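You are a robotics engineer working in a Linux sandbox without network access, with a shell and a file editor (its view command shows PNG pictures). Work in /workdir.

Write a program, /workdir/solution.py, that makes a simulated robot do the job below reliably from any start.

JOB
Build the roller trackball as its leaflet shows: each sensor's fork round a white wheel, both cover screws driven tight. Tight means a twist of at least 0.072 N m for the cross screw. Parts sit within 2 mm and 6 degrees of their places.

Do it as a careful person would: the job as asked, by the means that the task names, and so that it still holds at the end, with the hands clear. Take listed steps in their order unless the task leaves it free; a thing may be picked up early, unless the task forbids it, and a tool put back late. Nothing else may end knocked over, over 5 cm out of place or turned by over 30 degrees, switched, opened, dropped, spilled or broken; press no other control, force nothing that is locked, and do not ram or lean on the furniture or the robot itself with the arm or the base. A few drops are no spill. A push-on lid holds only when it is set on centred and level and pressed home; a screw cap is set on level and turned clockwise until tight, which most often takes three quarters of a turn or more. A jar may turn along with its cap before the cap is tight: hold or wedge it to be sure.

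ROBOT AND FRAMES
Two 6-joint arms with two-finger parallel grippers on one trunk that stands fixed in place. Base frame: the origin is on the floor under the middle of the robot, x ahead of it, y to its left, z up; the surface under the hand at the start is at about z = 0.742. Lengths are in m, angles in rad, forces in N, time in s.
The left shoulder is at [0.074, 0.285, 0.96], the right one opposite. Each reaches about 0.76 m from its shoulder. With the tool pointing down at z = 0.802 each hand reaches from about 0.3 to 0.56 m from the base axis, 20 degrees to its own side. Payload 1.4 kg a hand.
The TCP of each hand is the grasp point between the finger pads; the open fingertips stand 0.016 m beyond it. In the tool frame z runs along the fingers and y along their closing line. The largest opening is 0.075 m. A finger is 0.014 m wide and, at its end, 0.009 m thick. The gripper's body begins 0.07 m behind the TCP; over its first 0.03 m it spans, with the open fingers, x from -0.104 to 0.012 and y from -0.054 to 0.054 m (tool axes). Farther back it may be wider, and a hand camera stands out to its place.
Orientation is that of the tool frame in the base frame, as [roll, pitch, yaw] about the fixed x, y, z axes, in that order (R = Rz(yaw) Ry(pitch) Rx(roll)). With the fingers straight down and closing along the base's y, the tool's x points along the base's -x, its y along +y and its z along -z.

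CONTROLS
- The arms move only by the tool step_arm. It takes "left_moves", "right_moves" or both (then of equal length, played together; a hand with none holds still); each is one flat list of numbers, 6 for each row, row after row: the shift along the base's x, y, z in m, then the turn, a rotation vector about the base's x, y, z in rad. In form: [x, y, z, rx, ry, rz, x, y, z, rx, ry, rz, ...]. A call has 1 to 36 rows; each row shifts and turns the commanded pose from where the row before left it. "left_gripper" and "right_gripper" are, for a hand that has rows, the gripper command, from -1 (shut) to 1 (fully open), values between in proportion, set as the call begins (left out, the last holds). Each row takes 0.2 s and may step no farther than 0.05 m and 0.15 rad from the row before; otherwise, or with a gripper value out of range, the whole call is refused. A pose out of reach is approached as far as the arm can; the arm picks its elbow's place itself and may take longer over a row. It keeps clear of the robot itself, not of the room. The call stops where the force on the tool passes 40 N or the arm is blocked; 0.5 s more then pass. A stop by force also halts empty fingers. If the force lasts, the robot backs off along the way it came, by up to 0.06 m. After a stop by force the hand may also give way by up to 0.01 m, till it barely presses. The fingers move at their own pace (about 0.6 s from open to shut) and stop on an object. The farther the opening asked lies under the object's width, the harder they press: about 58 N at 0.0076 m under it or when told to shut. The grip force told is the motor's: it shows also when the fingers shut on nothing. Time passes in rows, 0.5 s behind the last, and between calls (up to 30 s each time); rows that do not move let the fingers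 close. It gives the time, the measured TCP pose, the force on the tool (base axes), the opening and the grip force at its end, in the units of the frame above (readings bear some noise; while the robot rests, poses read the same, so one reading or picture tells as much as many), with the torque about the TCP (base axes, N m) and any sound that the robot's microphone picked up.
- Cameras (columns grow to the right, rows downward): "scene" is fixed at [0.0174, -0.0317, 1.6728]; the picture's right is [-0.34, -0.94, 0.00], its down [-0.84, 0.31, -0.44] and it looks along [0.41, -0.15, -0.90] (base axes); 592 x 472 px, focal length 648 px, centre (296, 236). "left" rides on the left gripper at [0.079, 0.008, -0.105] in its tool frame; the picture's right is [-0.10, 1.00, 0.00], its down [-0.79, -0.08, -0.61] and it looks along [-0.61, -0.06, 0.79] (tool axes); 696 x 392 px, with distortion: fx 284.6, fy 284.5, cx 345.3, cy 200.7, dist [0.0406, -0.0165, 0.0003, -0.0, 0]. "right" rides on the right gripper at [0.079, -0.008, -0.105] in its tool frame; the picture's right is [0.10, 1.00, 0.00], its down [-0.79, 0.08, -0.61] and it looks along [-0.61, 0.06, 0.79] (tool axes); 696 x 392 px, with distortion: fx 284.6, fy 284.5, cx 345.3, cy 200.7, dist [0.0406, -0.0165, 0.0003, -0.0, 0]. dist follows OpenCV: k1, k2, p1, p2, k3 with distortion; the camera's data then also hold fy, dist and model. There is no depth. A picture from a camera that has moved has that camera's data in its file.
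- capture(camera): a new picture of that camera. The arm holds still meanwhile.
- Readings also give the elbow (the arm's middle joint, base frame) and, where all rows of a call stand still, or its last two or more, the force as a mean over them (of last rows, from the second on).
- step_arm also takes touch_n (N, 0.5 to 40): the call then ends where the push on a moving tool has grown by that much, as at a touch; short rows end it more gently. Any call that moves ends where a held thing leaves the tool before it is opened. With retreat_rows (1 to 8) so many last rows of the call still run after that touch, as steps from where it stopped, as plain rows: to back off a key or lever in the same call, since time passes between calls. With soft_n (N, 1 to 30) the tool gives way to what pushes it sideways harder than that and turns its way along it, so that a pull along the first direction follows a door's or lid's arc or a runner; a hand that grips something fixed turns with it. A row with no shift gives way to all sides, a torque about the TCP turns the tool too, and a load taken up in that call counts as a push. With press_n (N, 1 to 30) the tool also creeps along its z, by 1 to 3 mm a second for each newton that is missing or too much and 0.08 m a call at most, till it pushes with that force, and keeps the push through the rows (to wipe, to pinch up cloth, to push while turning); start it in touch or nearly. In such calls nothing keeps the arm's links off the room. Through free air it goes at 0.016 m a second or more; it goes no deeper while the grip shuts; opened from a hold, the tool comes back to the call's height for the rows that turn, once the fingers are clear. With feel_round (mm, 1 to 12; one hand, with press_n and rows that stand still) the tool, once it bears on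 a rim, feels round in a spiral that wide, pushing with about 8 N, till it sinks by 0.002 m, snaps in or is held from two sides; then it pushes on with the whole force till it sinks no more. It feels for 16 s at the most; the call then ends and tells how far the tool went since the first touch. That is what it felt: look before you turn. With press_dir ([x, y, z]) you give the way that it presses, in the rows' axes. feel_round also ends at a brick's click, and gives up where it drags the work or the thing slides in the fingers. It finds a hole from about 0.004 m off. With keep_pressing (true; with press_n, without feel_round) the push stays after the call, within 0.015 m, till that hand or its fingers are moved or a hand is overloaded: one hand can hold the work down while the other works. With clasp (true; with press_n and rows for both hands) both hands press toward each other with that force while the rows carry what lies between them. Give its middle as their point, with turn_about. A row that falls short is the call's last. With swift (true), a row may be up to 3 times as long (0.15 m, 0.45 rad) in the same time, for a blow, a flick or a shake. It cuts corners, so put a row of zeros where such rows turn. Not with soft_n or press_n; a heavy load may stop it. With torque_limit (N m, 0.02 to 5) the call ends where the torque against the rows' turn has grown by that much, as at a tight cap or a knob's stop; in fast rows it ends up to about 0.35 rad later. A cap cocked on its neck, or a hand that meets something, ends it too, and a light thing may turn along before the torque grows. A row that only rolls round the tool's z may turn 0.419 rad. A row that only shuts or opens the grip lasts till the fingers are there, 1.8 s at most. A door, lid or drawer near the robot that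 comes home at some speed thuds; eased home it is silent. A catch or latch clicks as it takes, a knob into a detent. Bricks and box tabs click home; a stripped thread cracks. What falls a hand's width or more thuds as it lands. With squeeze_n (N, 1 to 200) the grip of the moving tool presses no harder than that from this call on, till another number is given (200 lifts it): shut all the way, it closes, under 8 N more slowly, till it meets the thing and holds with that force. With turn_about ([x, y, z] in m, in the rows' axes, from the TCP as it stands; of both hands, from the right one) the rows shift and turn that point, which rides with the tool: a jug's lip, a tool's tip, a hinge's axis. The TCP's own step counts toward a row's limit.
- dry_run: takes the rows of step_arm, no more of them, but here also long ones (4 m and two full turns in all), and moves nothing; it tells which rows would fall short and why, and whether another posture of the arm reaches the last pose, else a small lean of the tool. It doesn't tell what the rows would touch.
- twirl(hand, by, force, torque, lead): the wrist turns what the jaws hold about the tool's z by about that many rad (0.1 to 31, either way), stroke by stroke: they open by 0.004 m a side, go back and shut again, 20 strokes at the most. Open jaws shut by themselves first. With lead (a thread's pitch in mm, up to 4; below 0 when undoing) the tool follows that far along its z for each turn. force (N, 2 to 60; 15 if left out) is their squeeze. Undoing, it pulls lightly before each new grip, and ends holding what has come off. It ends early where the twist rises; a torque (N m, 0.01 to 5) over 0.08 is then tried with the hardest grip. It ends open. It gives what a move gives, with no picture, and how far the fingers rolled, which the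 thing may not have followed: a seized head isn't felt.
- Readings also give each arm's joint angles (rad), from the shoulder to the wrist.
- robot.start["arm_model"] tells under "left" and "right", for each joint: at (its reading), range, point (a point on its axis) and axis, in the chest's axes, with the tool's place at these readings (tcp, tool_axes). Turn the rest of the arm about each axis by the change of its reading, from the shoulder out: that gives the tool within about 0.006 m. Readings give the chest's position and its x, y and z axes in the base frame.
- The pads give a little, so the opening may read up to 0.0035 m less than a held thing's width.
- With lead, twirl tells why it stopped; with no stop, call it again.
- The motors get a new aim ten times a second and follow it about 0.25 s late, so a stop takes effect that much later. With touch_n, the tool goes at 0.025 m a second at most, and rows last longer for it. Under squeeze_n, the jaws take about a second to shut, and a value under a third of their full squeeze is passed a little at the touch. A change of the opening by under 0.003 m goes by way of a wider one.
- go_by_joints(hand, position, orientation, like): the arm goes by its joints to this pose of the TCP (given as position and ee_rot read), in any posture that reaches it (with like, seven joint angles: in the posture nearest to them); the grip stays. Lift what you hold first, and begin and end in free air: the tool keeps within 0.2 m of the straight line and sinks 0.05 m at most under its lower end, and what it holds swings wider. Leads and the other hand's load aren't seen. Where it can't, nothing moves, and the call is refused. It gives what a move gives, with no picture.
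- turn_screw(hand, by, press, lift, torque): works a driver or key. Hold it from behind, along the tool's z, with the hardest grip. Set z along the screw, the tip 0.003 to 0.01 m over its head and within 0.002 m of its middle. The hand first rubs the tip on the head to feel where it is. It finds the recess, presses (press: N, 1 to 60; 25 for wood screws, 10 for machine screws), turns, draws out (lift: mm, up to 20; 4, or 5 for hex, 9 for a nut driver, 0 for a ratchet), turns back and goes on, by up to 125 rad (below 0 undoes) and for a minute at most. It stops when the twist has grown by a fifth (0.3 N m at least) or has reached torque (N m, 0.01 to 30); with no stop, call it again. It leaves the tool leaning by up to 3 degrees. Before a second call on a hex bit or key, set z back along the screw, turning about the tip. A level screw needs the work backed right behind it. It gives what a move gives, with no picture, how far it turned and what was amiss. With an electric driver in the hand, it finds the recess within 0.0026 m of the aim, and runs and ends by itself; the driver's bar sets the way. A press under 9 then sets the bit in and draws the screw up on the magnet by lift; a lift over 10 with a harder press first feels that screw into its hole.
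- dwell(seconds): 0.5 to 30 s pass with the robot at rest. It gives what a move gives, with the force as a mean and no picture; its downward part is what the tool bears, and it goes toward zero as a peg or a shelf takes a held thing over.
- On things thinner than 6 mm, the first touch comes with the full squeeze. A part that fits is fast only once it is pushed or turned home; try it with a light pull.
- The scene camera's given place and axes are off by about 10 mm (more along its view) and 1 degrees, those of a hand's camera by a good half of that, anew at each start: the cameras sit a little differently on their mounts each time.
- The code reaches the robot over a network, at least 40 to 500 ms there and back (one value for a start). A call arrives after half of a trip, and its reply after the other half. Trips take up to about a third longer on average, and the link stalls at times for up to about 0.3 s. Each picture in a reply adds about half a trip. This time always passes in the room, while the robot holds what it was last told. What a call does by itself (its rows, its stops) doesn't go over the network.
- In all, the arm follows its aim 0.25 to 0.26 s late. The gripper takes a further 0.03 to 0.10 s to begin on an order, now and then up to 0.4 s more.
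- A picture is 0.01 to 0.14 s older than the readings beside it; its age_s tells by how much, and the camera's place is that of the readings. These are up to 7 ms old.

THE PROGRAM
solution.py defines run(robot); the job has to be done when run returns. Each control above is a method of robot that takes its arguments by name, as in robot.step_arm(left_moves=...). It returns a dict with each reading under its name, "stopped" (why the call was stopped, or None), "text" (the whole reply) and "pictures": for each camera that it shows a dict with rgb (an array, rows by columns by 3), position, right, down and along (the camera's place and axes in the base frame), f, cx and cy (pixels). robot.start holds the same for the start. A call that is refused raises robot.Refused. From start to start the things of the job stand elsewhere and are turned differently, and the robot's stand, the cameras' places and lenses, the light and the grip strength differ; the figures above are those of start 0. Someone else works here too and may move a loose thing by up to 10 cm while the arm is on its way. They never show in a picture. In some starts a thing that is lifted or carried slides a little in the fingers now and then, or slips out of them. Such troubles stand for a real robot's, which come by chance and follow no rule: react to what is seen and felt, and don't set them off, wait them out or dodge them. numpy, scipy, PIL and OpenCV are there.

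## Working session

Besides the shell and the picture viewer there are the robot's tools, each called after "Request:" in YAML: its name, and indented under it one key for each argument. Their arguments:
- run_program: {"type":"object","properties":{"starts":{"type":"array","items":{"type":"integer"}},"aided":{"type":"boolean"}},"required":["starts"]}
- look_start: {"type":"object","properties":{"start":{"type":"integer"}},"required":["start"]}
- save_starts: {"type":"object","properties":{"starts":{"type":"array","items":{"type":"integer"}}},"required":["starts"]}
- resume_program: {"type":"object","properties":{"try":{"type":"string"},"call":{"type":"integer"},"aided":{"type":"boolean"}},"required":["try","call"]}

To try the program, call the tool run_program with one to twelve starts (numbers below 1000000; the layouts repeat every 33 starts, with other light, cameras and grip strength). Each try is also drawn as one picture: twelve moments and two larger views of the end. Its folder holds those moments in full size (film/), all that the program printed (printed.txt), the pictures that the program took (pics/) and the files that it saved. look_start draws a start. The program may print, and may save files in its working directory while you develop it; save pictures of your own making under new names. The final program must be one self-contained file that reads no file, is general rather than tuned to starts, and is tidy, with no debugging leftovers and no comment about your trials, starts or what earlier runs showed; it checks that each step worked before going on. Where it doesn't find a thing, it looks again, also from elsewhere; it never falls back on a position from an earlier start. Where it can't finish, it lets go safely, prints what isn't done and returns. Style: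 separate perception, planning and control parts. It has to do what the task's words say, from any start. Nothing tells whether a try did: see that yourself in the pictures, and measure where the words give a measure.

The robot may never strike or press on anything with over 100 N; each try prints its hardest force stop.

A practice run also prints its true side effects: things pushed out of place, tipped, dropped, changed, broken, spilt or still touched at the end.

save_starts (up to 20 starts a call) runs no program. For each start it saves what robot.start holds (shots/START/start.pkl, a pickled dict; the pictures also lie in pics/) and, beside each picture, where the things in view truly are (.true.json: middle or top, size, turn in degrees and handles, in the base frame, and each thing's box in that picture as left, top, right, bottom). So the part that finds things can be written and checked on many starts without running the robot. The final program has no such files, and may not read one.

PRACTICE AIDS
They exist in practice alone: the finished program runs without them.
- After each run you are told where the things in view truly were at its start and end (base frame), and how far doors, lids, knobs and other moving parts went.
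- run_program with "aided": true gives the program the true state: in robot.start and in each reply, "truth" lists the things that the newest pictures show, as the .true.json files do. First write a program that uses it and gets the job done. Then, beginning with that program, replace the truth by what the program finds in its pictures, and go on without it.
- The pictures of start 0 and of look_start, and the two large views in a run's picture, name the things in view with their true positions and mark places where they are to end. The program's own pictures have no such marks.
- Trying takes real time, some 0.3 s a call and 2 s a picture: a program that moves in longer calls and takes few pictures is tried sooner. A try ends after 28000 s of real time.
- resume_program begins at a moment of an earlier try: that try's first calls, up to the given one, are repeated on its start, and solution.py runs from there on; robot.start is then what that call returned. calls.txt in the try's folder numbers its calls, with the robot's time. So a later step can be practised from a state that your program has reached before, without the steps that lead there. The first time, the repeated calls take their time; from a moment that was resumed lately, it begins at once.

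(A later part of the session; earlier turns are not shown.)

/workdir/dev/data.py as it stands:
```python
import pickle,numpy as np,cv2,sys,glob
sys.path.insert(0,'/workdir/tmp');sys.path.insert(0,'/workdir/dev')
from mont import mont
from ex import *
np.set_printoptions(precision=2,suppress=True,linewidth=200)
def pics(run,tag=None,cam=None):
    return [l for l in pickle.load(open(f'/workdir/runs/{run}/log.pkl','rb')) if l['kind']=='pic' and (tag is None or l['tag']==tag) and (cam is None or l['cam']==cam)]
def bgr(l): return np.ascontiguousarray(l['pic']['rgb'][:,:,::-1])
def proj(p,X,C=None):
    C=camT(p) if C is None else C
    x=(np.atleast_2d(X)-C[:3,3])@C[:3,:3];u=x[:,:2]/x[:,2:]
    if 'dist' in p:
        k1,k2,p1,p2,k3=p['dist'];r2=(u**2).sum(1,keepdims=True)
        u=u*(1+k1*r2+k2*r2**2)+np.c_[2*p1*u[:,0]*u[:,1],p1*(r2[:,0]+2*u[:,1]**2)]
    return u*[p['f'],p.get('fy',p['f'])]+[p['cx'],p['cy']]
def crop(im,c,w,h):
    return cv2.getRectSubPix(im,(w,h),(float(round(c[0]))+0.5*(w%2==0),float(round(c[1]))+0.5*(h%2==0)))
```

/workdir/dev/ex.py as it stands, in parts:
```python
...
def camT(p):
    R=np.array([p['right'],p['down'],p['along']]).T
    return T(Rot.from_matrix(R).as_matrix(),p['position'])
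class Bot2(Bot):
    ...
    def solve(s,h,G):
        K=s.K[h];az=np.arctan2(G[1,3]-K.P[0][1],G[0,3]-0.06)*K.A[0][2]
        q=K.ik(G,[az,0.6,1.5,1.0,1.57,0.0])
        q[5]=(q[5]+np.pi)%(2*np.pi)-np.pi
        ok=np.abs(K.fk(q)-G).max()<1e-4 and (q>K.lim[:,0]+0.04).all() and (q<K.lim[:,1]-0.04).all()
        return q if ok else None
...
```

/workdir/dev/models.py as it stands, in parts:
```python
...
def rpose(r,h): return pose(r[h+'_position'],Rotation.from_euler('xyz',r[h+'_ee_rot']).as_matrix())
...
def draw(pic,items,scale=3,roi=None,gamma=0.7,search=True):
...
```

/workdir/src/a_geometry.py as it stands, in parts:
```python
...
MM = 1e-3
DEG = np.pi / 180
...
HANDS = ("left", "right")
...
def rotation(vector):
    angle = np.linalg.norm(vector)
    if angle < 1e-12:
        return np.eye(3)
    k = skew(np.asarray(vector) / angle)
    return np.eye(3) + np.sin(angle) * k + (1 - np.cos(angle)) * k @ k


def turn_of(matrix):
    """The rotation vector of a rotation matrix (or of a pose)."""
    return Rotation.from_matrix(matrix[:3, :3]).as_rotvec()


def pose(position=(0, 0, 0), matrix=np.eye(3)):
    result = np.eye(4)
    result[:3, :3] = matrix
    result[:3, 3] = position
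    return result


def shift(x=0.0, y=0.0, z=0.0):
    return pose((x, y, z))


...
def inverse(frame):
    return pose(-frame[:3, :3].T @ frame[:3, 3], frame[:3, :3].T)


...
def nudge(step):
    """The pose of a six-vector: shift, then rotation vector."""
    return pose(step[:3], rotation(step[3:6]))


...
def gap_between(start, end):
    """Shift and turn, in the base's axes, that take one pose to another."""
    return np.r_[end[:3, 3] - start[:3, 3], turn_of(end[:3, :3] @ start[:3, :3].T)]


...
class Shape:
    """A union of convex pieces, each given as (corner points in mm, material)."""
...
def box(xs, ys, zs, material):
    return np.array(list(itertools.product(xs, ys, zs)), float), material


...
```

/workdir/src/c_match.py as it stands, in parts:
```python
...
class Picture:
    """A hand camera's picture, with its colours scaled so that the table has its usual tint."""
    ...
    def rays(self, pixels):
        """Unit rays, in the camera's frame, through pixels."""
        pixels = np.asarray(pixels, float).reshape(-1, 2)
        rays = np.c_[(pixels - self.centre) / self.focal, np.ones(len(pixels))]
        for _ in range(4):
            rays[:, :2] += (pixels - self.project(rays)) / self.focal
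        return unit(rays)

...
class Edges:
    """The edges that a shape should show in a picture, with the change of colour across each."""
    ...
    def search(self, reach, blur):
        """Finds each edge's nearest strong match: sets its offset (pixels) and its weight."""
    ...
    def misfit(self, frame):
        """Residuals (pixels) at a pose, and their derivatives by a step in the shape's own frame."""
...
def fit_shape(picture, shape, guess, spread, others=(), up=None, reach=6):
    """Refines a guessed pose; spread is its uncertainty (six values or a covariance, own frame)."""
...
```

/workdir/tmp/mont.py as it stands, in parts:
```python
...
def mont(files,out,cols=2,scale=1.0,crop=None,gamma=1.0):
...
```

View /workdir/tmp/a.png

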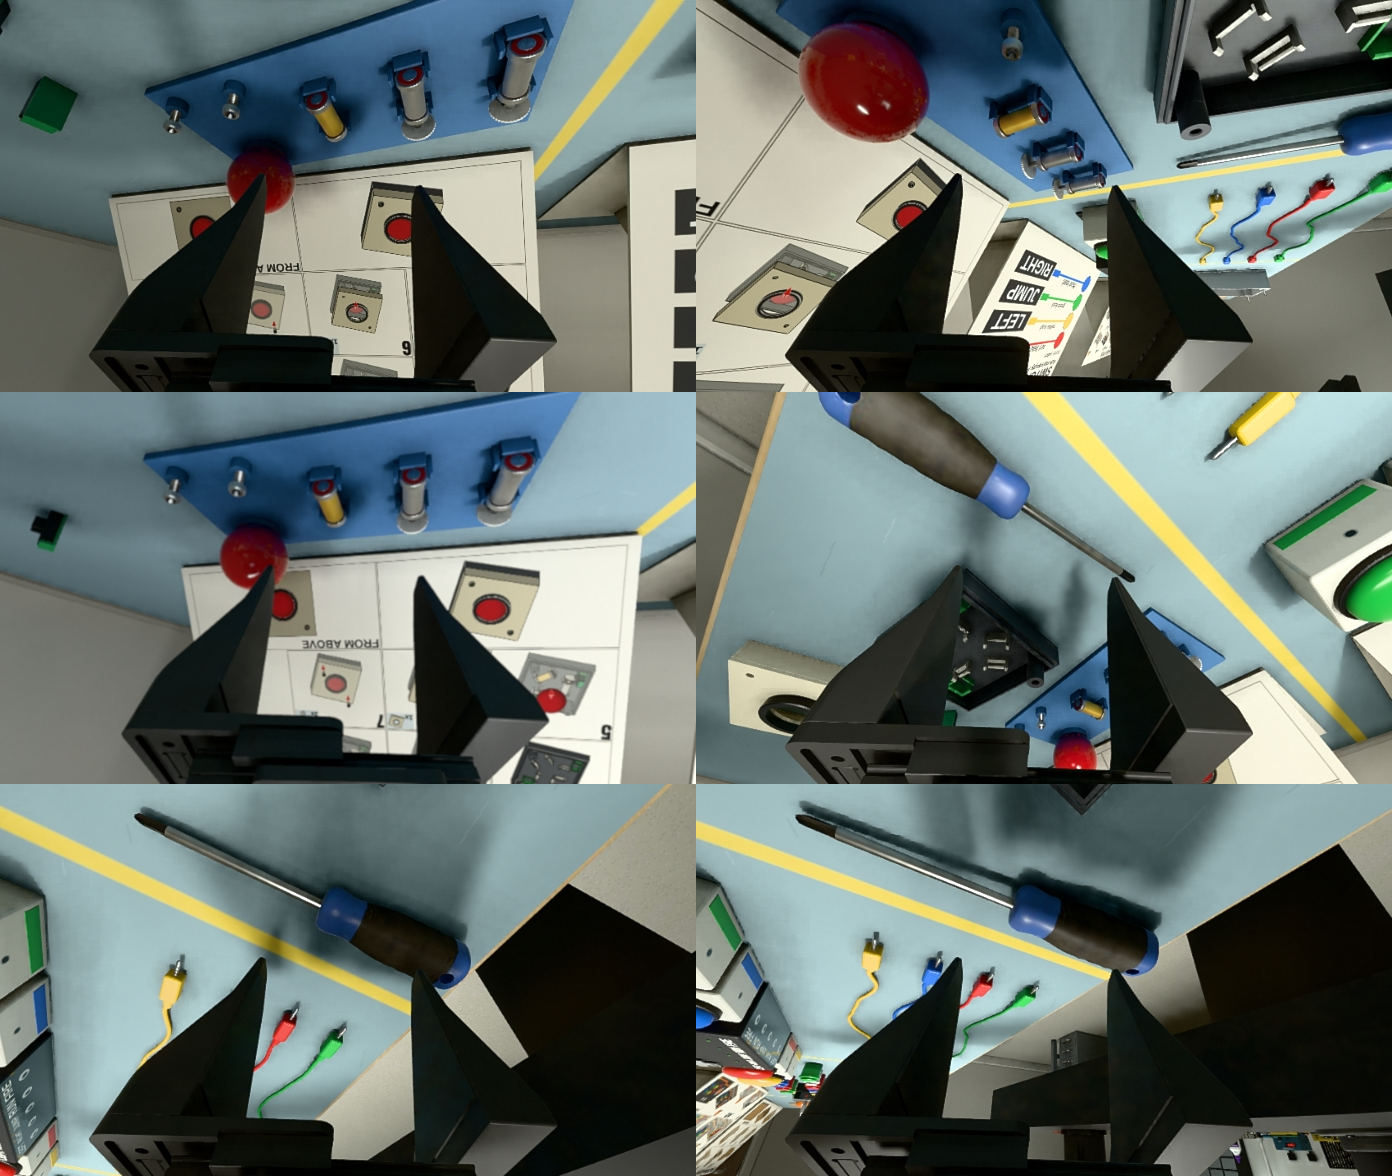

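```bash
cd /workdir; cat > tmp/v1.py <<'E'
import sys;sys.path.insert(0,'/workdir/dev')
from models import *
L=pics('008_start11','fing','right')
print([l['r']['right_width'] for l in L])
ims=[]
for l in (L[0],L[1],L[3]):
    im=bgr(l)[150:392,80:580].astype(np.float32)/255
    im=(255*np.clip(im*3,0,1)**0.6).astype(np.uint8)
    im=cv2.resize(im,None,fx=2.6,fy=2.6,interpolation=cv2.INTER_CUBIC)
    ims.append(im)
cv2.imwrite('tmp/a.png',np.vstack(ims[:2]))
E
OMP_NUM_THREADS=1 python tmp/v1.py | cut -c1-200 | tail -60
```

```text
[0.075, 0.045, 0.0172, 0.0]
```

View /workdir/tmp/a.png

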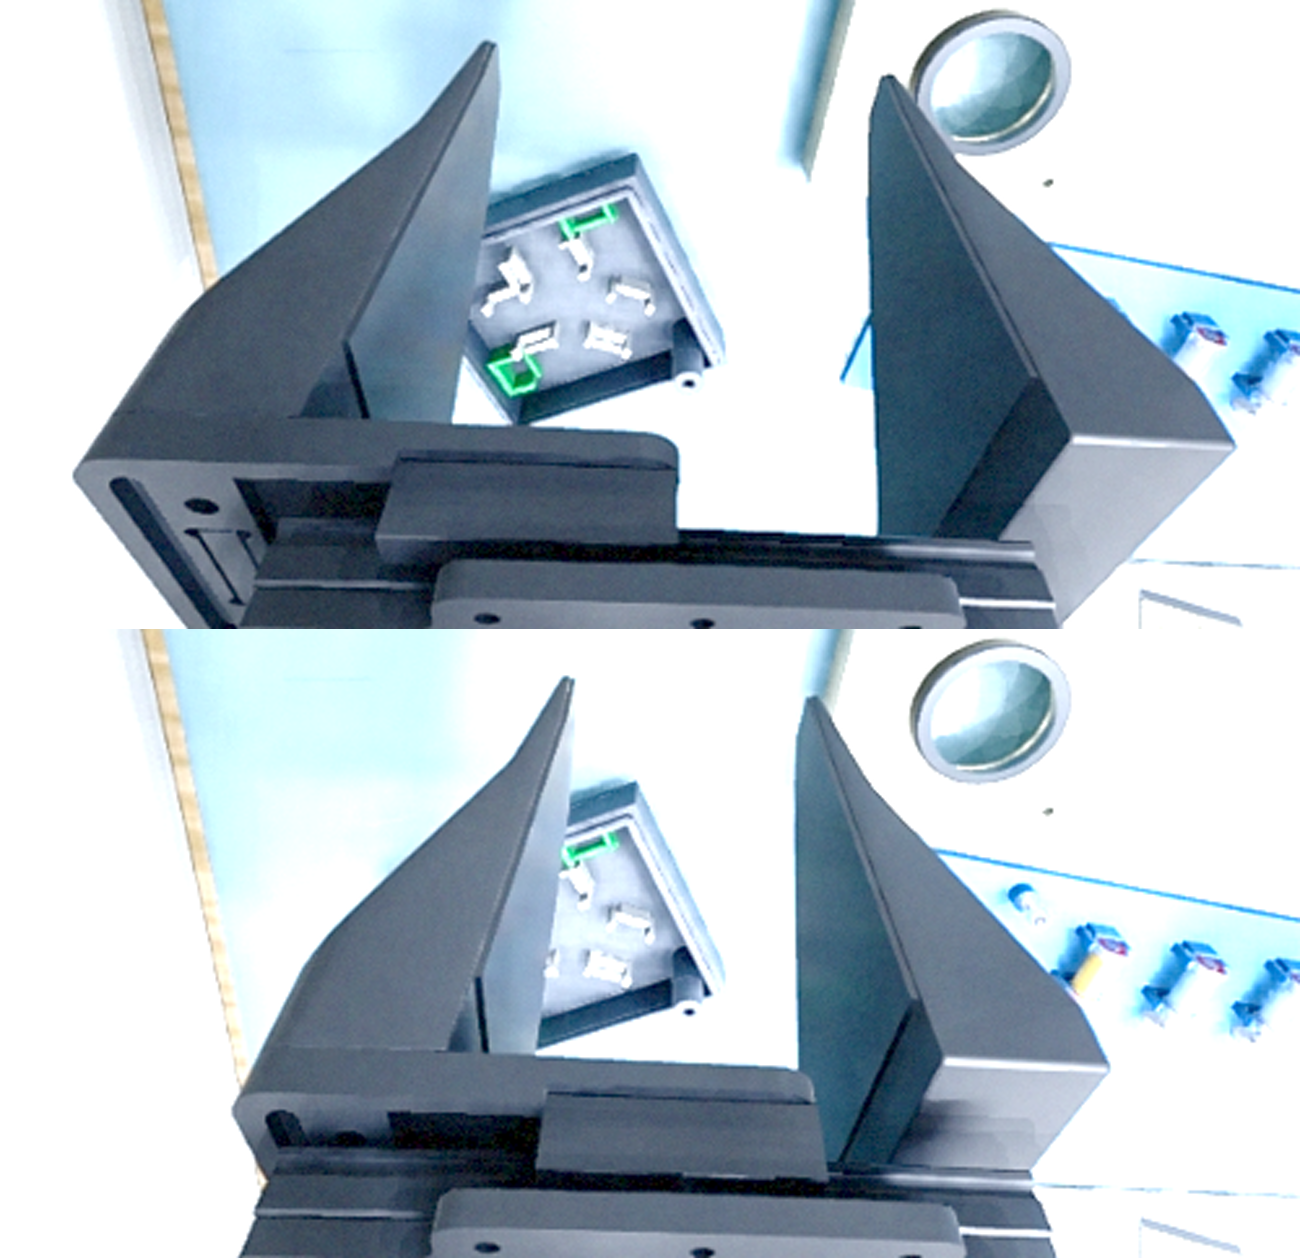

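```bash
cd /workdir; cat > tmp/v1.py <<'E'
import sys;sys.path.insert(0,'/workdir/dev')
from models import *
L=pics('008_start11','fing','right')
pic=Picture(L[0]['pic'])
X=inverse(rpose(L[0]['r'],'right'))@camT(L[0]['pic'])
print(X)
for s in range(0,33,4):
    st=pickle.load(open(f'shots/{s}/start.pkl','rb'))
    for h in HANDS:
        Y=inverse(rpose(st,h))@camT(st['pictures'][h]);p=st['pictures'][h]
        print(s,h,Y[:3,3]*1000,turn_of(Y)/DEG,p['f'],p['fy'],p['cx'],p['cy'],p['dist'])
def ray(p): return X[:3,:3]@pic.rays([(p[0]/2.6+80-0.31,p[1]/2.6+150-0.31)])[0]
def tri(a,b,s):
    o1=X[:3,3]-[0,s*.0375,0];o2=X[:3,3]-[0,s*.0225,0];d1,d2=ray(a),ray(b)
    t=np.linalg.lstsq(np.c_[d1,-d2],o2-o1,rcond=None)[0]
    return (o1+t[0]*d1)*1000
def onplane(a,s):
    d=ray(a);return (X[:3,3]+d*(s*.0375-X[1,3])/d[1])*1000
for n,a,b,s in [('tip',(489,42),(568,49),-1),('k1',(415,128),(515,128),-1),('k2',(205,290),(325,311),-1),('k3',(175,325),(300,343),-1),('base',(75,470),(235,481),-1),('pad',(345,343),(478,349),-1),('tip',(888,76),(812,68),1),('pad',(1030,377),(915,371),1),('c',(1072,440),(943,429),1),('base',(1235,450),(1109,438),1),('k3',(1195,382),(1085,376),1)]:
    print(n,tri(a,b,s))
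for a,s in [((493,45),-1),((497,50),-1),((499,85),-1),((454,420),-1),((345,343),-1),((365,415),-1),((888,76),1),((878,85),1),((870,120),1),((880,535),1),((1030,377),1),((940,535),1)]:
    print(a,onplane(a,s))
E
OMP_NUM_THREADS=1 python tmp/v1.py | cut -c1-200 | tail -60
```

```text
[[ 0.1  -0.79 -0.61  0.08]
 [ 1.    0.08  0.06 -0.01]
 [ 0.   -0.61  0.79 -0.1 ]
 [ 0.    0.    0.    1.  ]]
0 left [  79.92    7.99 -103.48] [-28.43 -31.32  91.7 ] 284.6 284.5 345.3 200.7 [ 0.04 -0.02  0.   -0.    0.  ]
0 right [  79.01   -8.24 -104.82] [-30.53 -27.72  81.09] 284.6 284.5 345.3 200.7 [ 0.04 -0.02  0.   -0.    0.  ]
4 left [  78.84    7.19 -103.58] [-28.51 -31.41  91.69] 284.6 284.5 345.3 200.7 [ 0.04 -0.02  0.   -0.    0.  ]
4 right [  78.94   -7.16 -105.1 ] [-30.59 -27.72  81.09] 284.6 284.5 345.3 200.7 [ 0.04 -0.02  0.   -0.    0.  ]
8 left [  79.12    8.59 -103.12] [-28.38 -31.34  91.74] 284.6 284.5 345.3 200.7 [ 0.04 -0.02  0.   -0.    0.  ]
8 right [  79.83   -8.29 -104.85] [-30.47 -27.79  81.01] 284.6 284.5 345.3 200.7 [ 0.04 -0.02  0.   -0.    0.  ]
12 left [  78.27    8.29 -103.21] [-28.46 -31.3   91.72] 284.6 284.5 345.3 200.7 [ 0.04 -0.02  0.   -0.    0.  ]
12 right [  79.85   -7.51 -104.69] [-30.68 -27.67  80.99] 284.6 284.5 345.3 200.7 [ 0.04 -0.02  0.   -0.    0.  ]
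16 left [  80.2     7.77 -102.98] [-28.34 -31.37  91.81] 284.6 284.5 345.3 200.7 [ 0.04 -0.02  0.   -0.    0.  ]
16 right [  78.43   -8.27 -105.08] [-30.45 -27.62  81.18] 284.6 284.5 345.3 200.7 [ 0.04 -0.02  0.   -0.    0.  ]
20 left [ 74.62   7.85 -97.56] [-28.5  -31.47  91.73] 284.6 284.5 345.3 200.7 [ 0.04 -0.02  0.   -0.    0.  ]
20 right [  79.77   -7.78 -105.01] [-30.68 -27.79  81.06] 284.6 284.5 345.3 200.7 [ 0.04 -0.02  0.   -0.    0.  ]
24 left [  78.32    7.6  -102.83] [-28.36 -31.4   91.81] 284.6 284.5 345.3 200.7 [ 0.04 -0.02  0.   -0.    0.  ]
24 right [  79.85   -6.98 -105.04] [-30.55 -27.79  81.12] 284.6 284.5 345.3 200.7 [ 0.04 -0.02  0.   -0.    0.  ]
28 left [  78.95    7.06 -103.26] [-28.45 -31.41  91.71] 284.6 284.5 345.3 200.7 [ 0.04 -0.02  0.   -0.    0.  ]
28 right [  78.7    -7.14 -105.01] [-30.56 -27.7   81.06] 284.6 284.5 345.3 200.7 [ 0.04 -0.02  0.   -0.    0.  ]
32 left [  80.07    7.65 -103.03] [-28.42 -31.34  91.74] 284.6 284.5 345.3 200.7 [ 0.04 -0.02  0.   -0.    0.  ]
32 right [ 73.41  -7.63 -98.13] [-30.58 -27.63  81.11] 284.6 284.5 345.3 200.7 [ 0.04 -0.02  0.   -0.    0.  ]
tip [ 2.96 -0.9  18.06]
k1 [  7.16  -4.7  -14.95]
k2 [  1.01 -22.97 -42.64]
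k3 [ -0.54 -24.73 -46.9 ]
base [  3.36 -22.21 -66.85]
pad [  4.39  -2.22 -51.69]
tip [ 4.26  1.31 15.94]
pad [  0.96   6.84 -48.2 ]
c [  4.13   6.63 -58.51]
base [  3.37  26.62 -57.94]
k3 [ -0.8   30.78 -45.92]
(493, 45) [  2.83 -37.5   17.31]
(497, 50) [ -0.03 -37.5   20.15]
(499, 85) [ -8.05 -37.5   19.72]
(454, 420) [-47.36 -37.5  -30.19]
(345, 343) [  9.54 -37.5  -55.32]
(365, 415) [ -3.99 -37.5  -55.5 ]
(888, 76) [ 6.41 37.5  12.5 ]
(878, 85) [ 1.87 37.5  16.15]
(870, 120) [-5.63 37.5  14.63]
(880, 535) [-47.4   37.5  -46.63]
(1030, 377) [ 11.42  37.5  -55.7 ]
(940, 535) [-23.28  37.5  -57.21]
```

```bash
cd /workdir; cat > dev/cal_f.py <<'E'
from models import *
def nominal(h):
    s=1 if h=='right' else -1
    return pose((.0792,-.0078*s,-.1049),rotation(np.array([-30.57,-27.73,81.08] if s>0 else [-28.43,-31.36,91.73])*DEG))
def finger(P):
    tip=[(P['a0'],0,P['z0']),(P['b0'],0,P['zb']),(P['a1'],P['t0'],P['z1']),(P['b0'],P['t0'],P['zb']-1),(P['b1'],0,P['zb1']),(P['b1']+2,P['t0'],P['zb1']),(P['a4'],P['t4'],P['z4'])]
    far=P['b1']+(P['b2']-P['b1'])*(P['z2']-P['zb1'])/(-50-P['zb1'])
    mid=[(P['a2']+1,0,P['z2']),(P['a2'],P['t2'],P['z2']),(far,0,P['z2']),(far+8,P['t2'],P['z2'])]
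    base=[(7,0,-50),(P['b2'],0,-50),(P['a3'],P['t3'],P['z3']),(P['b2']+12,P['t3'],P['z3']),(P['a5'],P['t5'],P['z5']),(P['b2']+12,P['t5'],P['z5']),(4,6,-58),(P['b2'],6,-58)]
    return [(np.array(tip+mid,float),'finger'),(np.array(mid+base,float),'finger')]
def jaws(P,w):
    return [((p+[0,w/2,0])*[1,s,1],m) for p,m in finger(P) for s in(1,-1)]
BODY=Shape([box((-104,12),(-54,54),(-100,-62),'finger')])
P=dict(a0=3.5,z0=16,b0=-2,zb=17.5,a1=3.5,t0=2,z1=15,b1=-7,zb1=15,a4=4.8,t4=4,z4=5,a2=5,t2=6,z2=-15,b2=-56,a3=2,t3=26,z3=-44,a5=3.4,t5=25,z5=-60)
if __name__=='__main__':
  groups=[]
  for s in(11,0,1,3,4,5,6,7):
    for h in HANDS:
        L=pics(f'008_start{s}','fing',h)
        groups.append(dict(s=s,h=h,G=inverse(nominal(h)),F=inverse(nominal(h)),views=[(Picture(l['pic']),l['r'][h+'_width']*1000) for l in L]))
  sp=np.array([.003]*3+[.009]*3)
  for g in groups:
    pic,w=g['views'][0];sh=Shape(jaws(P,w),2);F=g['G']
    for reach in(25,6,3): F=fit_shape(pic,sh,F,sp*1.5,[],-F[:3,2],reach).frame
    g['F']=F
  free=list(P)
  for it in range(14):
    width=3 if it<5 else 1.5
    A=np.eye(len(free))/3**2;bb=np.zeros(len(free));cache={};res=[]
    for g in groups:
        n=len(free);N=np.zeros((7+n,7+n));gr=np.zeros(7+n)
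        for pic,w in g['views']:
            w=round(w,1)
            if w not in cache:
                sh=Shape(jaws(P,w),2);dV=[]
                for k in free:
                    Q=dict(P);Q[k]+=0.01;dV.append((np.vstack([p for p,_ in jaws(Q,w)])*MM-sh.corners)/0.01)
                cache[w]=sh,np.array(dV)
            sh,dV=cache[w]
            e=Edges(pic,sh,g['F'],[],-g['F'][:3,2]);e.search(width,0)
            r,J=e.misfit(g['F']);wt=e.weights/(1+(r/(0.45*width))**2)**2/(0.25*np.sqrt(1+len(r)/25))**2*(e.points[:,2]>-.056)*(e.pixels[:,1]<325)
            s=sh.shares[e.index];d=dV[:,sh.ends[e.index,0]]*(1-s)+dV[:,sh.ends[e.index,1]]*s
            JJ=np.c_[J,e.change.sum(1)/3**.5,np.einsum('knj,nj->nk',d,J[:,:3])]
            N+=JJ.T@(JJ*wt[:,None]);gr+=JJ.T@(r*wt);res.append(np.median(np.abs(r[wt>0])))
        # prior on the camera's own pose
        D=inverse(g['F']);E0=inverse(g['G'])
        def err(F): return gap_between(E0,inverse(F))
        Jp=np.array([(err(g['F']@nudge(np.eye(6)[i]*1e-5))-err(g['F']))/1e-5 for i in range(6)]).T/sp[:,None]
        N[:6,:6]+=Jp.T@Jp;gr[:6]+=Jp.T@(err(g['F'])/sp);N[6,6]+=25
        Ni=np.linalg.inv(N[:7,:7]);C=N[:7,7:]
        A+=N[7:,7:]-C.T@Ni@C;bb+=gr[7:]-C.T@Ni@gr[:7];g['t']=(Ni,C,gr[:7])
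    st=-np.linalg.solve(A,bb) if it>1 else np.zeros(len(free))
    for k,x in zip(free,st): P[k]+=float(x)
    for g in groups:
        Ni,C,gr=g['t'];d=-Ni@(gr+C@st);g['F']=g['F']@nudge(d);g['sw']=d[6];g['sd']=np.sqrt(np.diag(Ni))
    print(it,np.mean(res).round(3),np.abs(st).max().round(2))
  print({k:round(v,2) for k,v in P.items()})
  for g in groups: print(g['s'],g['h'],gap_between(inverse(g['G']),inverse(g['F']))/([MM]*3+[DEG]*3),round(g['sw'],2),g['sd'][:6]/([MM]*3+[DEG]*3))
  pickle.dump((P,{(g['s'],g['h']):inverse(g['F']) for g in groups}),open('/workdir/tmp/calf.pkl','wb'))
  g=groups[1]
  mont([draw(p,[(Shape(jaws(P,w),2),g['F'],-g['F'][:3,2])],2,[130,150,530,360],gamma=.5) for p,w in g['views']],'/workdir/tmp/a.png',2)
E
cd dev; OMP_NUM_THREADS=1 python cal_f.py
```

```text
0 1.106 0.0
1 1.058 0.0
2 1.041 1.69
3 0.948 1.21
4 0.917 1.6
5 0.625 0.88
6 0.625 1.17
7 0.61 1.13
8 0.588 1.2
9 0.585 1.27
10 0.59 1.35
11 0.566 1.09
12 0.521 1.04
13 0.577 0.88
{'a0': 3.8, 'z0': 17.65, 'b0': -6.5, 'zb': 17.25, 'a1': 6.44, 't0': 1.89, 'z1': 14.71, 'b1': -15.82, 'zb1': 7.5, 'a4': 6.58, 't4': 3.79, 'z4': 3.49, 'a2': 6.45, 't2': 6.61, 'z2': -11.96, 'b2': -53.31, 'a3': 4.31, 't3': 25.05, 'z3': -50.41, 'a5': 8.68, 't5': 23.72, 'z5': -61.18}
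11 left [-2.95 -3.97  2.94  0.29  0.22 -0.33] -0.19 [0.11 0.05 0.26 0.07 0.13 0.1 ]
11 right [ 0.61 -1.08 -2.08 -0.47  0.57 -0.1 ] -0.08 [0.1  0.04 0.25 0.08 0.14 0.1 ]
0 left [ 0.1  -1.81  0.59  0.31  0.38  0.22] -0.19 [0.11 0.04 0.27 0.09 0.16 0.11]
0 right [ 4.79  3.28  1.02 -0.31 -0.18 -0.06] -0.1 [0.1  0.04 0.23 0.07 0.13 0.1 ]
1 left [ 2.67 -0.14 -8.18 -0.28 -0.21  0.01] -0.09 [0.12 0.05 0.29 0.08 0.13 0.1 ]
1 right [ 0.01 -1.12 -0.82  0.64  0.56  0.37] -0.16 [0.16 0.07 0.42 0.12 0.28 0.15]
3 left [-0.57  0.8   1.39  0.27 -0.2   0.04] -0.04 [0.09 0.04 0.24 0.07 0.12 0.08]
3 right [ 3.08  0.63 -0.92 -0.28 -0.3  -0.63] -0.06 [0.1  0.04 0.24 0.07 0.12 0.1 ]
4 left [-7.92  5.59  1.64 -0.64  0.11 -0.97] -0.0 [0.24 0.13 0.46 0.13 0.21 0.23]
4 right [ 4.62 -1.88 -2.27  0.28  0.07  0.03] -0.12 [0.11 0.04 0.26 0.08 0.15 0.1 ]
5 left [-1.46  0.6   0.58 -0.17 -0.01 -0.48] 0.06 [0.3  0.1  0.43 0.2  0.33 0.19]
5 right [-2.62 -0.76  0.16  0.48 -0.41 -0.68] -0.17 [0.1  0.04 0.27 0.08 0.14 0.1 ]
6 left [ 3.27  0.63 -1.53 -0.14  0.66 -0.59] 0.06 [0.34 0.1  0.59 0.2  0.29 0.24]
6 right [-1.12  0.91  2.13 -0.28 -0.07 -0.35] -0.12 [0.09 0.04 0.23 0.07 0.12 0.09]
7 left [-4.74 -5.54  5.99 -0.24 -0.41  0.97] -0.03 [0.32 0.09 0.51 0.17 0.26 0.23]
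7 right [ 2.46  6.18  2.22 -0.02 -0.13 -0.29] -0.13 [0.1  0.04 0.23 0.07 0.12 0.1 ]
```

View /workdir/tmp/a.png

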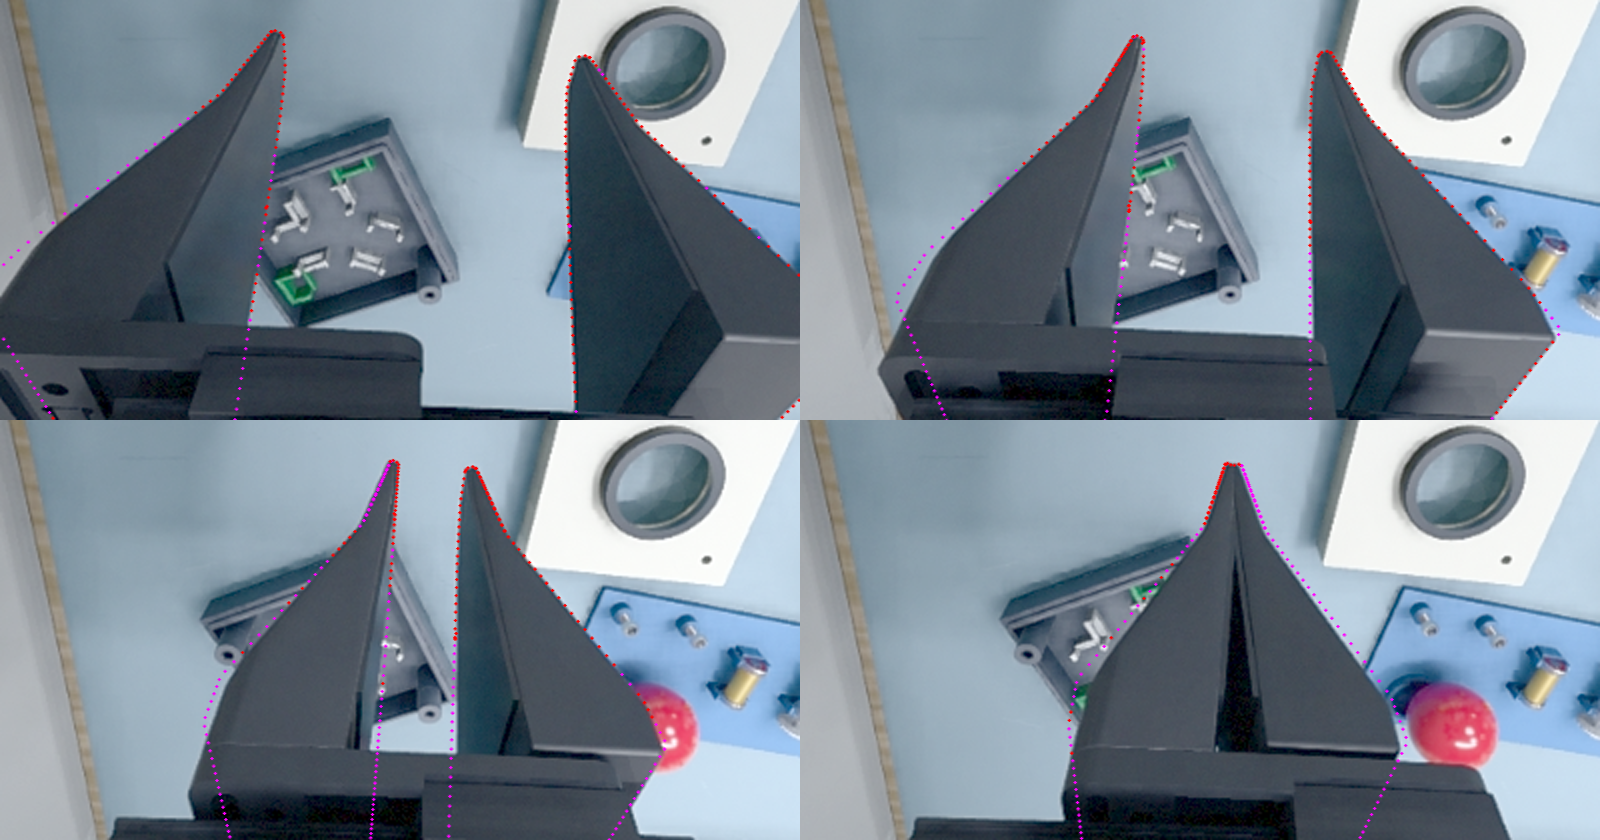

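```bash
cd /workdir; python - <<'E'
s=open('dev/cal_f.py').read()
a=s.index('def finger(P)');b=s.index('BODY=')
s=s[:a]+'''def finger(P,k=''):
    y=lambda z:P['y0']+P['ys']*(-z/50)
    tip=[(P['a0'],P['yt'],P['z0']),(P['b0'],P['yt'],P['zb']),(P['a1'],P['t0'],P['z1']),(P['b0'],P['t0'],P['zb']-1),(P['b1'],P['yb'],P['zb1']),(P['b1']+2,P['t0']+1,P['zb1'])]
    s=(P['z2']-P['zb1'])/(-50-P['zb1']);far=P['b1']+(P['b2']-P['b1'])*s
    mid=[(P['a2']+.3,2,P['z2']),(P['a2'],P['t2'],P['z2']),(far,P['yb']+(P['y2']-P['yb'])*s,P['z2']),(far+8,P['t2'],P['z2'])]
    base=[(5,3,-50),(P['b2'],P['y2'],-50),(P['a3'+k],P['t3'+k],P['z3'+k]),(P['b2']+12,P['t3'+k]-3,P['z3'+k]),(P['a5'+k],P['t5'+k],P['z5'+k]),(P['b2']+12,P['t5'+k]-3,P['z5'+k]),(4,6,-58),(P['b2'],6,-58)]
    return [(np.array(tip+mid,float),'finger'),(np.array(mid+base,float),'finger')]
def jaws(P,w):
    return [((p+[0,w/2,0])*[1,s,1],m) for s in(1,-1) for p,m in finger(P,'' if s>0 else 'L')]
'''+s[b:]
s=s.replace("z5=-60)\n","z5=-60)\nP.update(y0=0,ys=0,yt=0,yb=0.5,y2=3,a3L=2,t3L=25,z3L=-44,a5L=3.4,t5L=25,z5L=-62)\n")
s=s.replace("for l in L]","for l in L[:3]]").replace("range(14)","range(24)").replace("it<5","it<12")
open('dev/cal_f.py','w').write(s)
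E
cd dev; OMP_NUM_THREADS=1 python cal_f.py | tail -24
```

```text
17 0.242 0.63
18 0.25 0.32
19 0.254 0.53
20 0.25 0.5
21 0.25 0.6
22 0.25 0.71
23 0.246 0.69
{'a0': 2.99, 'z0': 16.29, 'b0': -6.68, 'zb': 16.0, 'a1': 4.82, 't0': 2.43, 'z1': 17.51, 'b1': -19.35, 'zb1': 0.56, 'a4': 4.8, 't4': 4.0, 'z4': 5.0, 'a2': 4.36, 't2': 7.42, 'z2': -9.41, 'b2': -65.38, 'a3': 5.3, 't3': 20.1, 'z3': -41.48, 'a5': 5.4, 't5': 24.84, 'z5': -52.98, 'y0': 0.0, 'ys': 0.0, 'yt': 0.09, 'yb': 0.01, 'y2': 3.28, 'a3L': 5.57, 't3L': 23.08, 'z3L': -49.59, 'a5L': 0.04, 't5L': 27.19, 'z5L': -62.57}
11 left [-2.21 -4.17  1.97  0.32 -0.04 -0.5 ] -0.11 [0.08 0.04 0.19 0.06 0.12 0.08]
11 right [ 1.81 -1.18 -2.5  -0.6   0.1   0.02] 0.11 [0.09 0.04 0.16 0.06 0.11 0.09]
0 left [ 1.31 -1.52 -0.02  0.62 -0.05  0.01] -0.14 [0.09 0.04 0.24 0.06 0.13 0.09]
0 right [ 5.59  3.73  0.02 -0.24 -0.41  0.13] 0.04 [0.09 0.04 0.21 0.05 0.11 0.08]
1 left [ 2.85  2.03 -6.22  0.37 -0.43  0.35] 0.21 [0.13 0.08 0.27 0.12 0.17 0.16]
1 right [-3.25 -3.45 -6.98 -0.26 -0.25  0.1 ] 0.03 [0.08 0.04 0.21 0.06 0.11 0.09]
3 left [ 0.33  1.09  0.69  0.4  -0.57  0.01] 0.11 [0.08 0.04 0.18 0.06 0.12 0.08]
3 right [ 3.86  1.02 -1.93 -0.21 -0.54 -0.46] 0.07 [0.08 0.04 0.16 0.05 0.11 0.08]
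4 left [ 0.23  1.45 -1.33 -0.06  0.14  0.16] -0.1 [0.37 0.15 0.45 0.19 0.35 0.21]
4 right [ 5.51 -1.63 -2.82  0.25 -0.24  0.23] 0.03 [0.09 0.04 0.17 0.05 0.12 0.08]
5 left [-6.37  0.56  3.15 -0.16 -0.35  0.42] -0.19 [0.08 0.04 0.2  0.06 0.14 0.09]
5 right [-1.7  -0.27 -0.52  0.54 -0.8  -0.43] -0.08 [0.08 0.04 0.19 0.06 0.11 0.08]
6 left [-3.19  3.95  2.58  0.12  0.16 -0.13] -0.06 [0.27 0.1  0.23 0.16 0.33 0.21]
6 right [-0.33  1.52  1.29 -0.16 -0.4  -0.11] 0.01 [0.08 0.04 0.19 0.05 0.1  0.08]
7 left [-7.54 -4.8  10.62  0.18 -0.35  0.32] 0.2 [0.08 0.04 0.22 0.05 0.13 0.08]
7 right [ 3.06  6.91  1.61  0.1  -0.38 -0.02] 0.05 [0.09 0.04 0.2  0.05 0.11 0.08]
```

View /workdir/tmp/a.png

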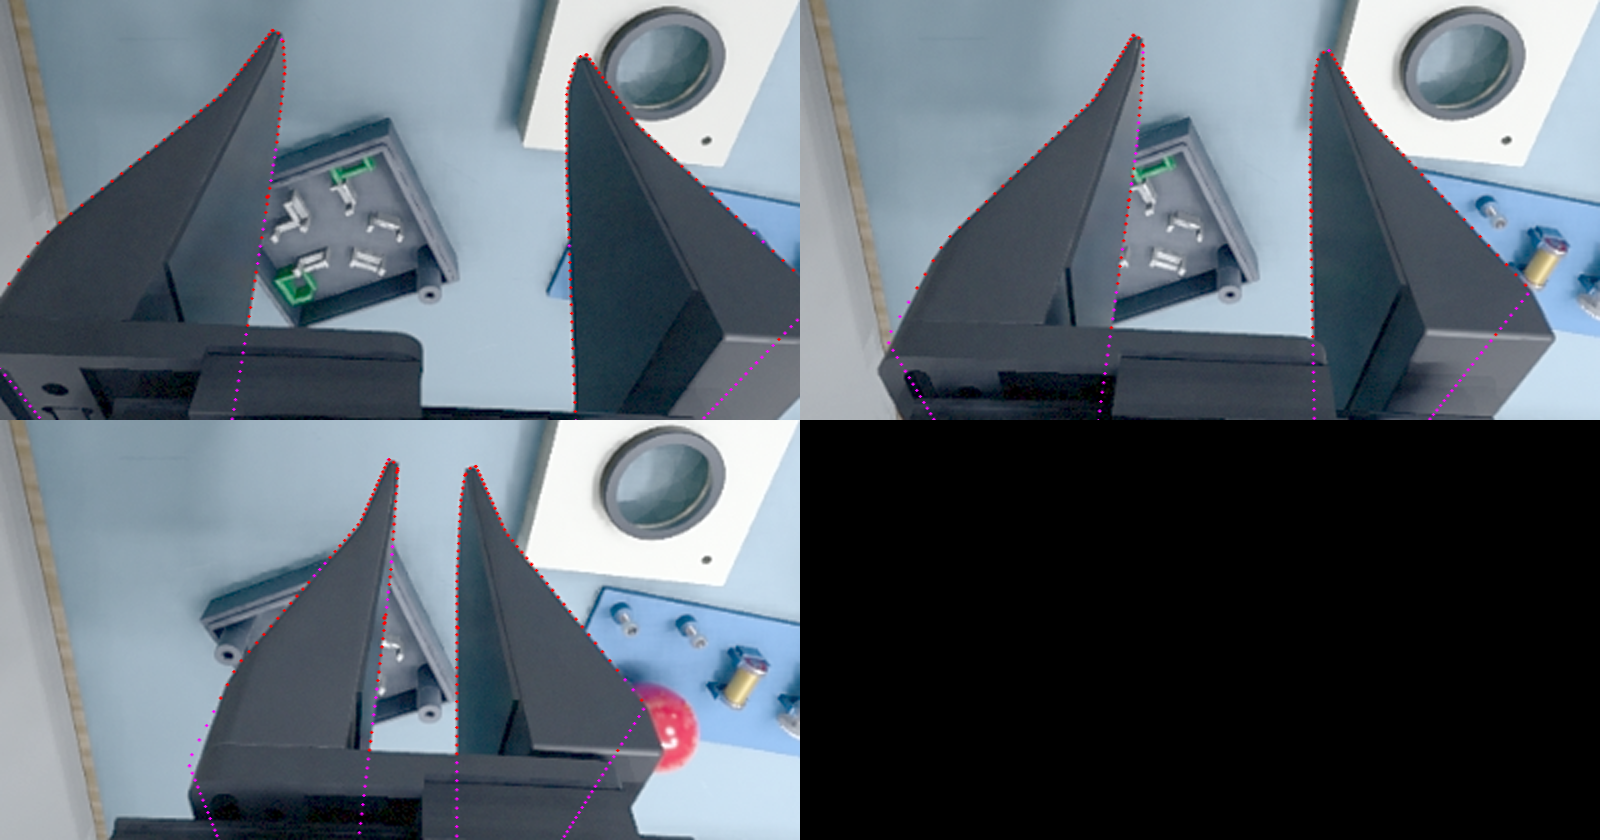

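```bash
cd /workdir; python - <<'E'
s=open('dev/cal_f.py').read()
s=s.replace("if __name__=='__main__':\n  groups=[]\n","""P.update({'a0': 2.99, 'z0': 16.29, 'b0': -6.68, 'zb': 16.0, 'a1': 4.82, 't0': 2.43, 'z1': 16, 'b1': -19.35, 'zb1': 0.56, 'a4': 4.8, 't4': 4.0, 'z4': 5.0, 'a2': 4.36, 't2': 7.42, 'z2': -9.41, 'b2': -65.38, 'a3': 5.3, 't3': 23, 'z3': -49, 'a5': 5.4, 't5': 25, 'z5': -59, 'y0': 0.0, 'ys': 0.0, 'yt': 0.09, 'yb': 0.01, 'y2': 3.28, 'a3L': 5.57, 't3L': 23.08, 'z3L': -49.59, 'a5L': 0.04, 't5L': 27.19, 'z5L': -62.57})
if __name__=='__main__':
  groups=[]
  for s in range(33):
    if s in (11,0,1,3,4,5,6,7): continue
    st=pickle.load(open(f'/workdir/shots/{s}/start.pkl','rb'))
    for h in HANDS:
        groups.append(dict(s=s,h=h,G=inverse(nominal(h)),F=inverse(nominal(h)),views=[(Picture(st['pictures'][h]),75)]))
""")
s=s.replace("""    for reach in(25,6,3): F=fit_shape(pic,sh,F,sp*1.5,[],-F[:3,2],reach).frame
    g['F']=F
""","""    fits=[]
    for dz in(-10,-5,0,5,10):
        F=shift(z=dz*MM)@g['G']
        for reach in(30,4): f=fit_shape(pic,sh,F,sp*1.5,[],-F[:3,2],reach);F=f.frame
        fits.append(f)
    f=max(fits,key=lambda f:f.share);g['F']=f.frame;g['share']=f.share
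  print([round(g['share'],2) for g in groups])
  groups=[g for g in groups if g['share']>0.45]
""")
s=s.replace("  for g in groups: print(g['s']","  D=np.array([gap_between(inverse(g['G']),inverse(g['F']))/([MM]*3+[DEG]*3) for g in groups]);print(len(D),D.mean(0),D.std(0))\n  for g in groups[-16:]: print(g['s']").replace("g=groups[1]","g=groups[-3]").replace("it<12","it<6")
open('dev/cal_f.py','w').write(s)
E
cd dev; OMP_NUM_THREADS=1 python cal_f.py | sed 's/np.float64//g' | cut -c1-900
```

```text
[(0.66), (0.69), (0.72), (0.77), (0.71), (0.65), (0.77), (0.8), (0.68), (0.7), (0.61), (0.68), (0.57), (0.6), (0.71), (0.67), (0.7), (0.61), (0.64), (0.73), (0.66), (0.58), (0.81), (0.75), (0.65), (0.65), (0.59), (0.73), (0.69), (0.66), (0.71), (0.72), (0.61), (0.69), (0.69), (0.76), (0.66), (0.76), (0.73), (0.71), (0.75), (0.78), (0.85), (0.75), (0.74), (0.76), (0.76), (0.64), (0.62), (0.56), (0.63), (0.62), (0.63), (0.73), (0.58), (0.59), (0.67), (0.65), (0.71), (0.67), (0.61), (0.63), (0.58), (0.72), (0.66), (0.7)]
0 0.19 0.0
1 0.179 0.0
2 0.181 1.25
3 0.173 1.11
4 0.173 0.87
5 0.182 4.16
6 0.18 0.69
7 0.177 1.05
8 0.178 0.43
9 0.175 0.41
10 0.172 0.42
11 0.17 0.43
12 0.168 0.74
13 0.168 0.79
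14 0.169 0.96
15 0.168 1.13
16 0.168 1.44
17 0.173 0.35
18 0.174 0.87
19 0.173 0.27
20 0.171 0.53
21 0.179 0.66
22 0.175 2.63
23 0.171 0.41
{'a0': 3.44, 'z0': 15.05, 'b0': -6.09, 'zb': 14.87, 'a1': 5.38, 't0': 2.35, 'z1': 16.05, 'b1': -18.61, 'zb1': -0.12, 'a4': 4.8, 't4': 4.0, 'z4': 5.0, 'a2': 4.24, 't2': 7.5, 'z2': -9.39, 'b2': -64.28, 'a3': 5.08, 't3': 18.88, 'z3': -38.63, 'a5': 5.74, 't5': 24.48, 'z5': -53.76, 'y0': 0.0, 'ys': 0.0, 'yt': 0.05, 'yb': -0.05, 'y2': 3.23, 'a3L': 5.7, 't3L': 22.95, 'z3L': -50.27, 'a5L': -0.5, 't5L': 28.23, 'z5L': -64.92}
66 [ 0.    0.71 -0.01 -0.06 -0.17  0.02] [5.21 3.52 5.85 0.32 0.28 0.27]
11 left [-2.12 -4.27  0.7   0.3   0.07 -0.53] -0.13 [0.08 0.04 0.21 0.06 0.13 0.09]
11 right [ 1.61 -1.33 -3.55 -0.66  0.35 -0.  ] 0.15 [0.09 0.04 0.19 0.06 0.12 0.1 ]
0 left [ 1.37 -1.49 -1.21  0.63  0.08  0.03] -0.14 [0.09 0.04 0.23 0.06 0.13 0.09]
0 right [ 5.53  3.63 -1.25 -0.28 -0.21  0.12] 0.04 [0.09 0.04 0.23 0.05 0.11 0.08]
1 left [  3.62  -0.41 -10.88  -0.36  -0.34  -0.13] -0.01 [0.1  0.04 0.25 0.07 0.13 0.1 ]
1 right [-3.23 -3.62 -8.31 -0.32 -0.1   0.07] 0.0 [0.09 0.04 0.21 0.06 0.11 0.09]
3 left [ 0.22  1.03 -0.45  0.39 -0.35 -0.  ] 0.14 [0.09 0.04 0.21 0.06 0.13 0.09]
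3 right [ 3.83  0.91 -3.22 -0.25 -0.35 -0.48] 0.06 [0.09 0.04 0.23 0.05 0.11 0.09]
4 left [-13.01   4.68  10.7   -0.11  -0.26  -0.01] 0.05 [0.06 0.04 0.2  0.05 0.1  0.08]
4 right [ 5.48 -1.78 -4.12  0.2  -0.06  0.2 ] 0.01 [0.09 0.04 0.23 0.06 0.12 0.09]
5 left [-6.32  0.57  1.91 -0.16 -0.21  0.43] -0.21 [0.09 0.04 0.26 0.06 0.14 0.09]
5 right [-1.78 -0.45 -1.66  0.48 -0.6  -0.47] -0.05 [0.08 0.04 0.2  0.06 0.11 0.08]
6 left [ 9.71  1.24 -8.62  0.21  0.05  0.05] 0.12 [0.11 0.05 0.27 0.07 0.16 0.1 ]
6 right [-0.28  1.44 -0.03 -0.19 -0.26 -0.13] -0.02 [0.08 0.04 0.18 0.05 0.1  0.08]
7 left [-7.58 -4.84  9.49  0.17 -0.13  0.31] 0.22 [0.08 0.04 0.17 0.06 0.13 0.09]
7 right [ 3.12  6.78  0.27  0.07 -0.23 -0.06] 0.02 [0.09 0.04 0.22 0.05 0.11 0.08]
```

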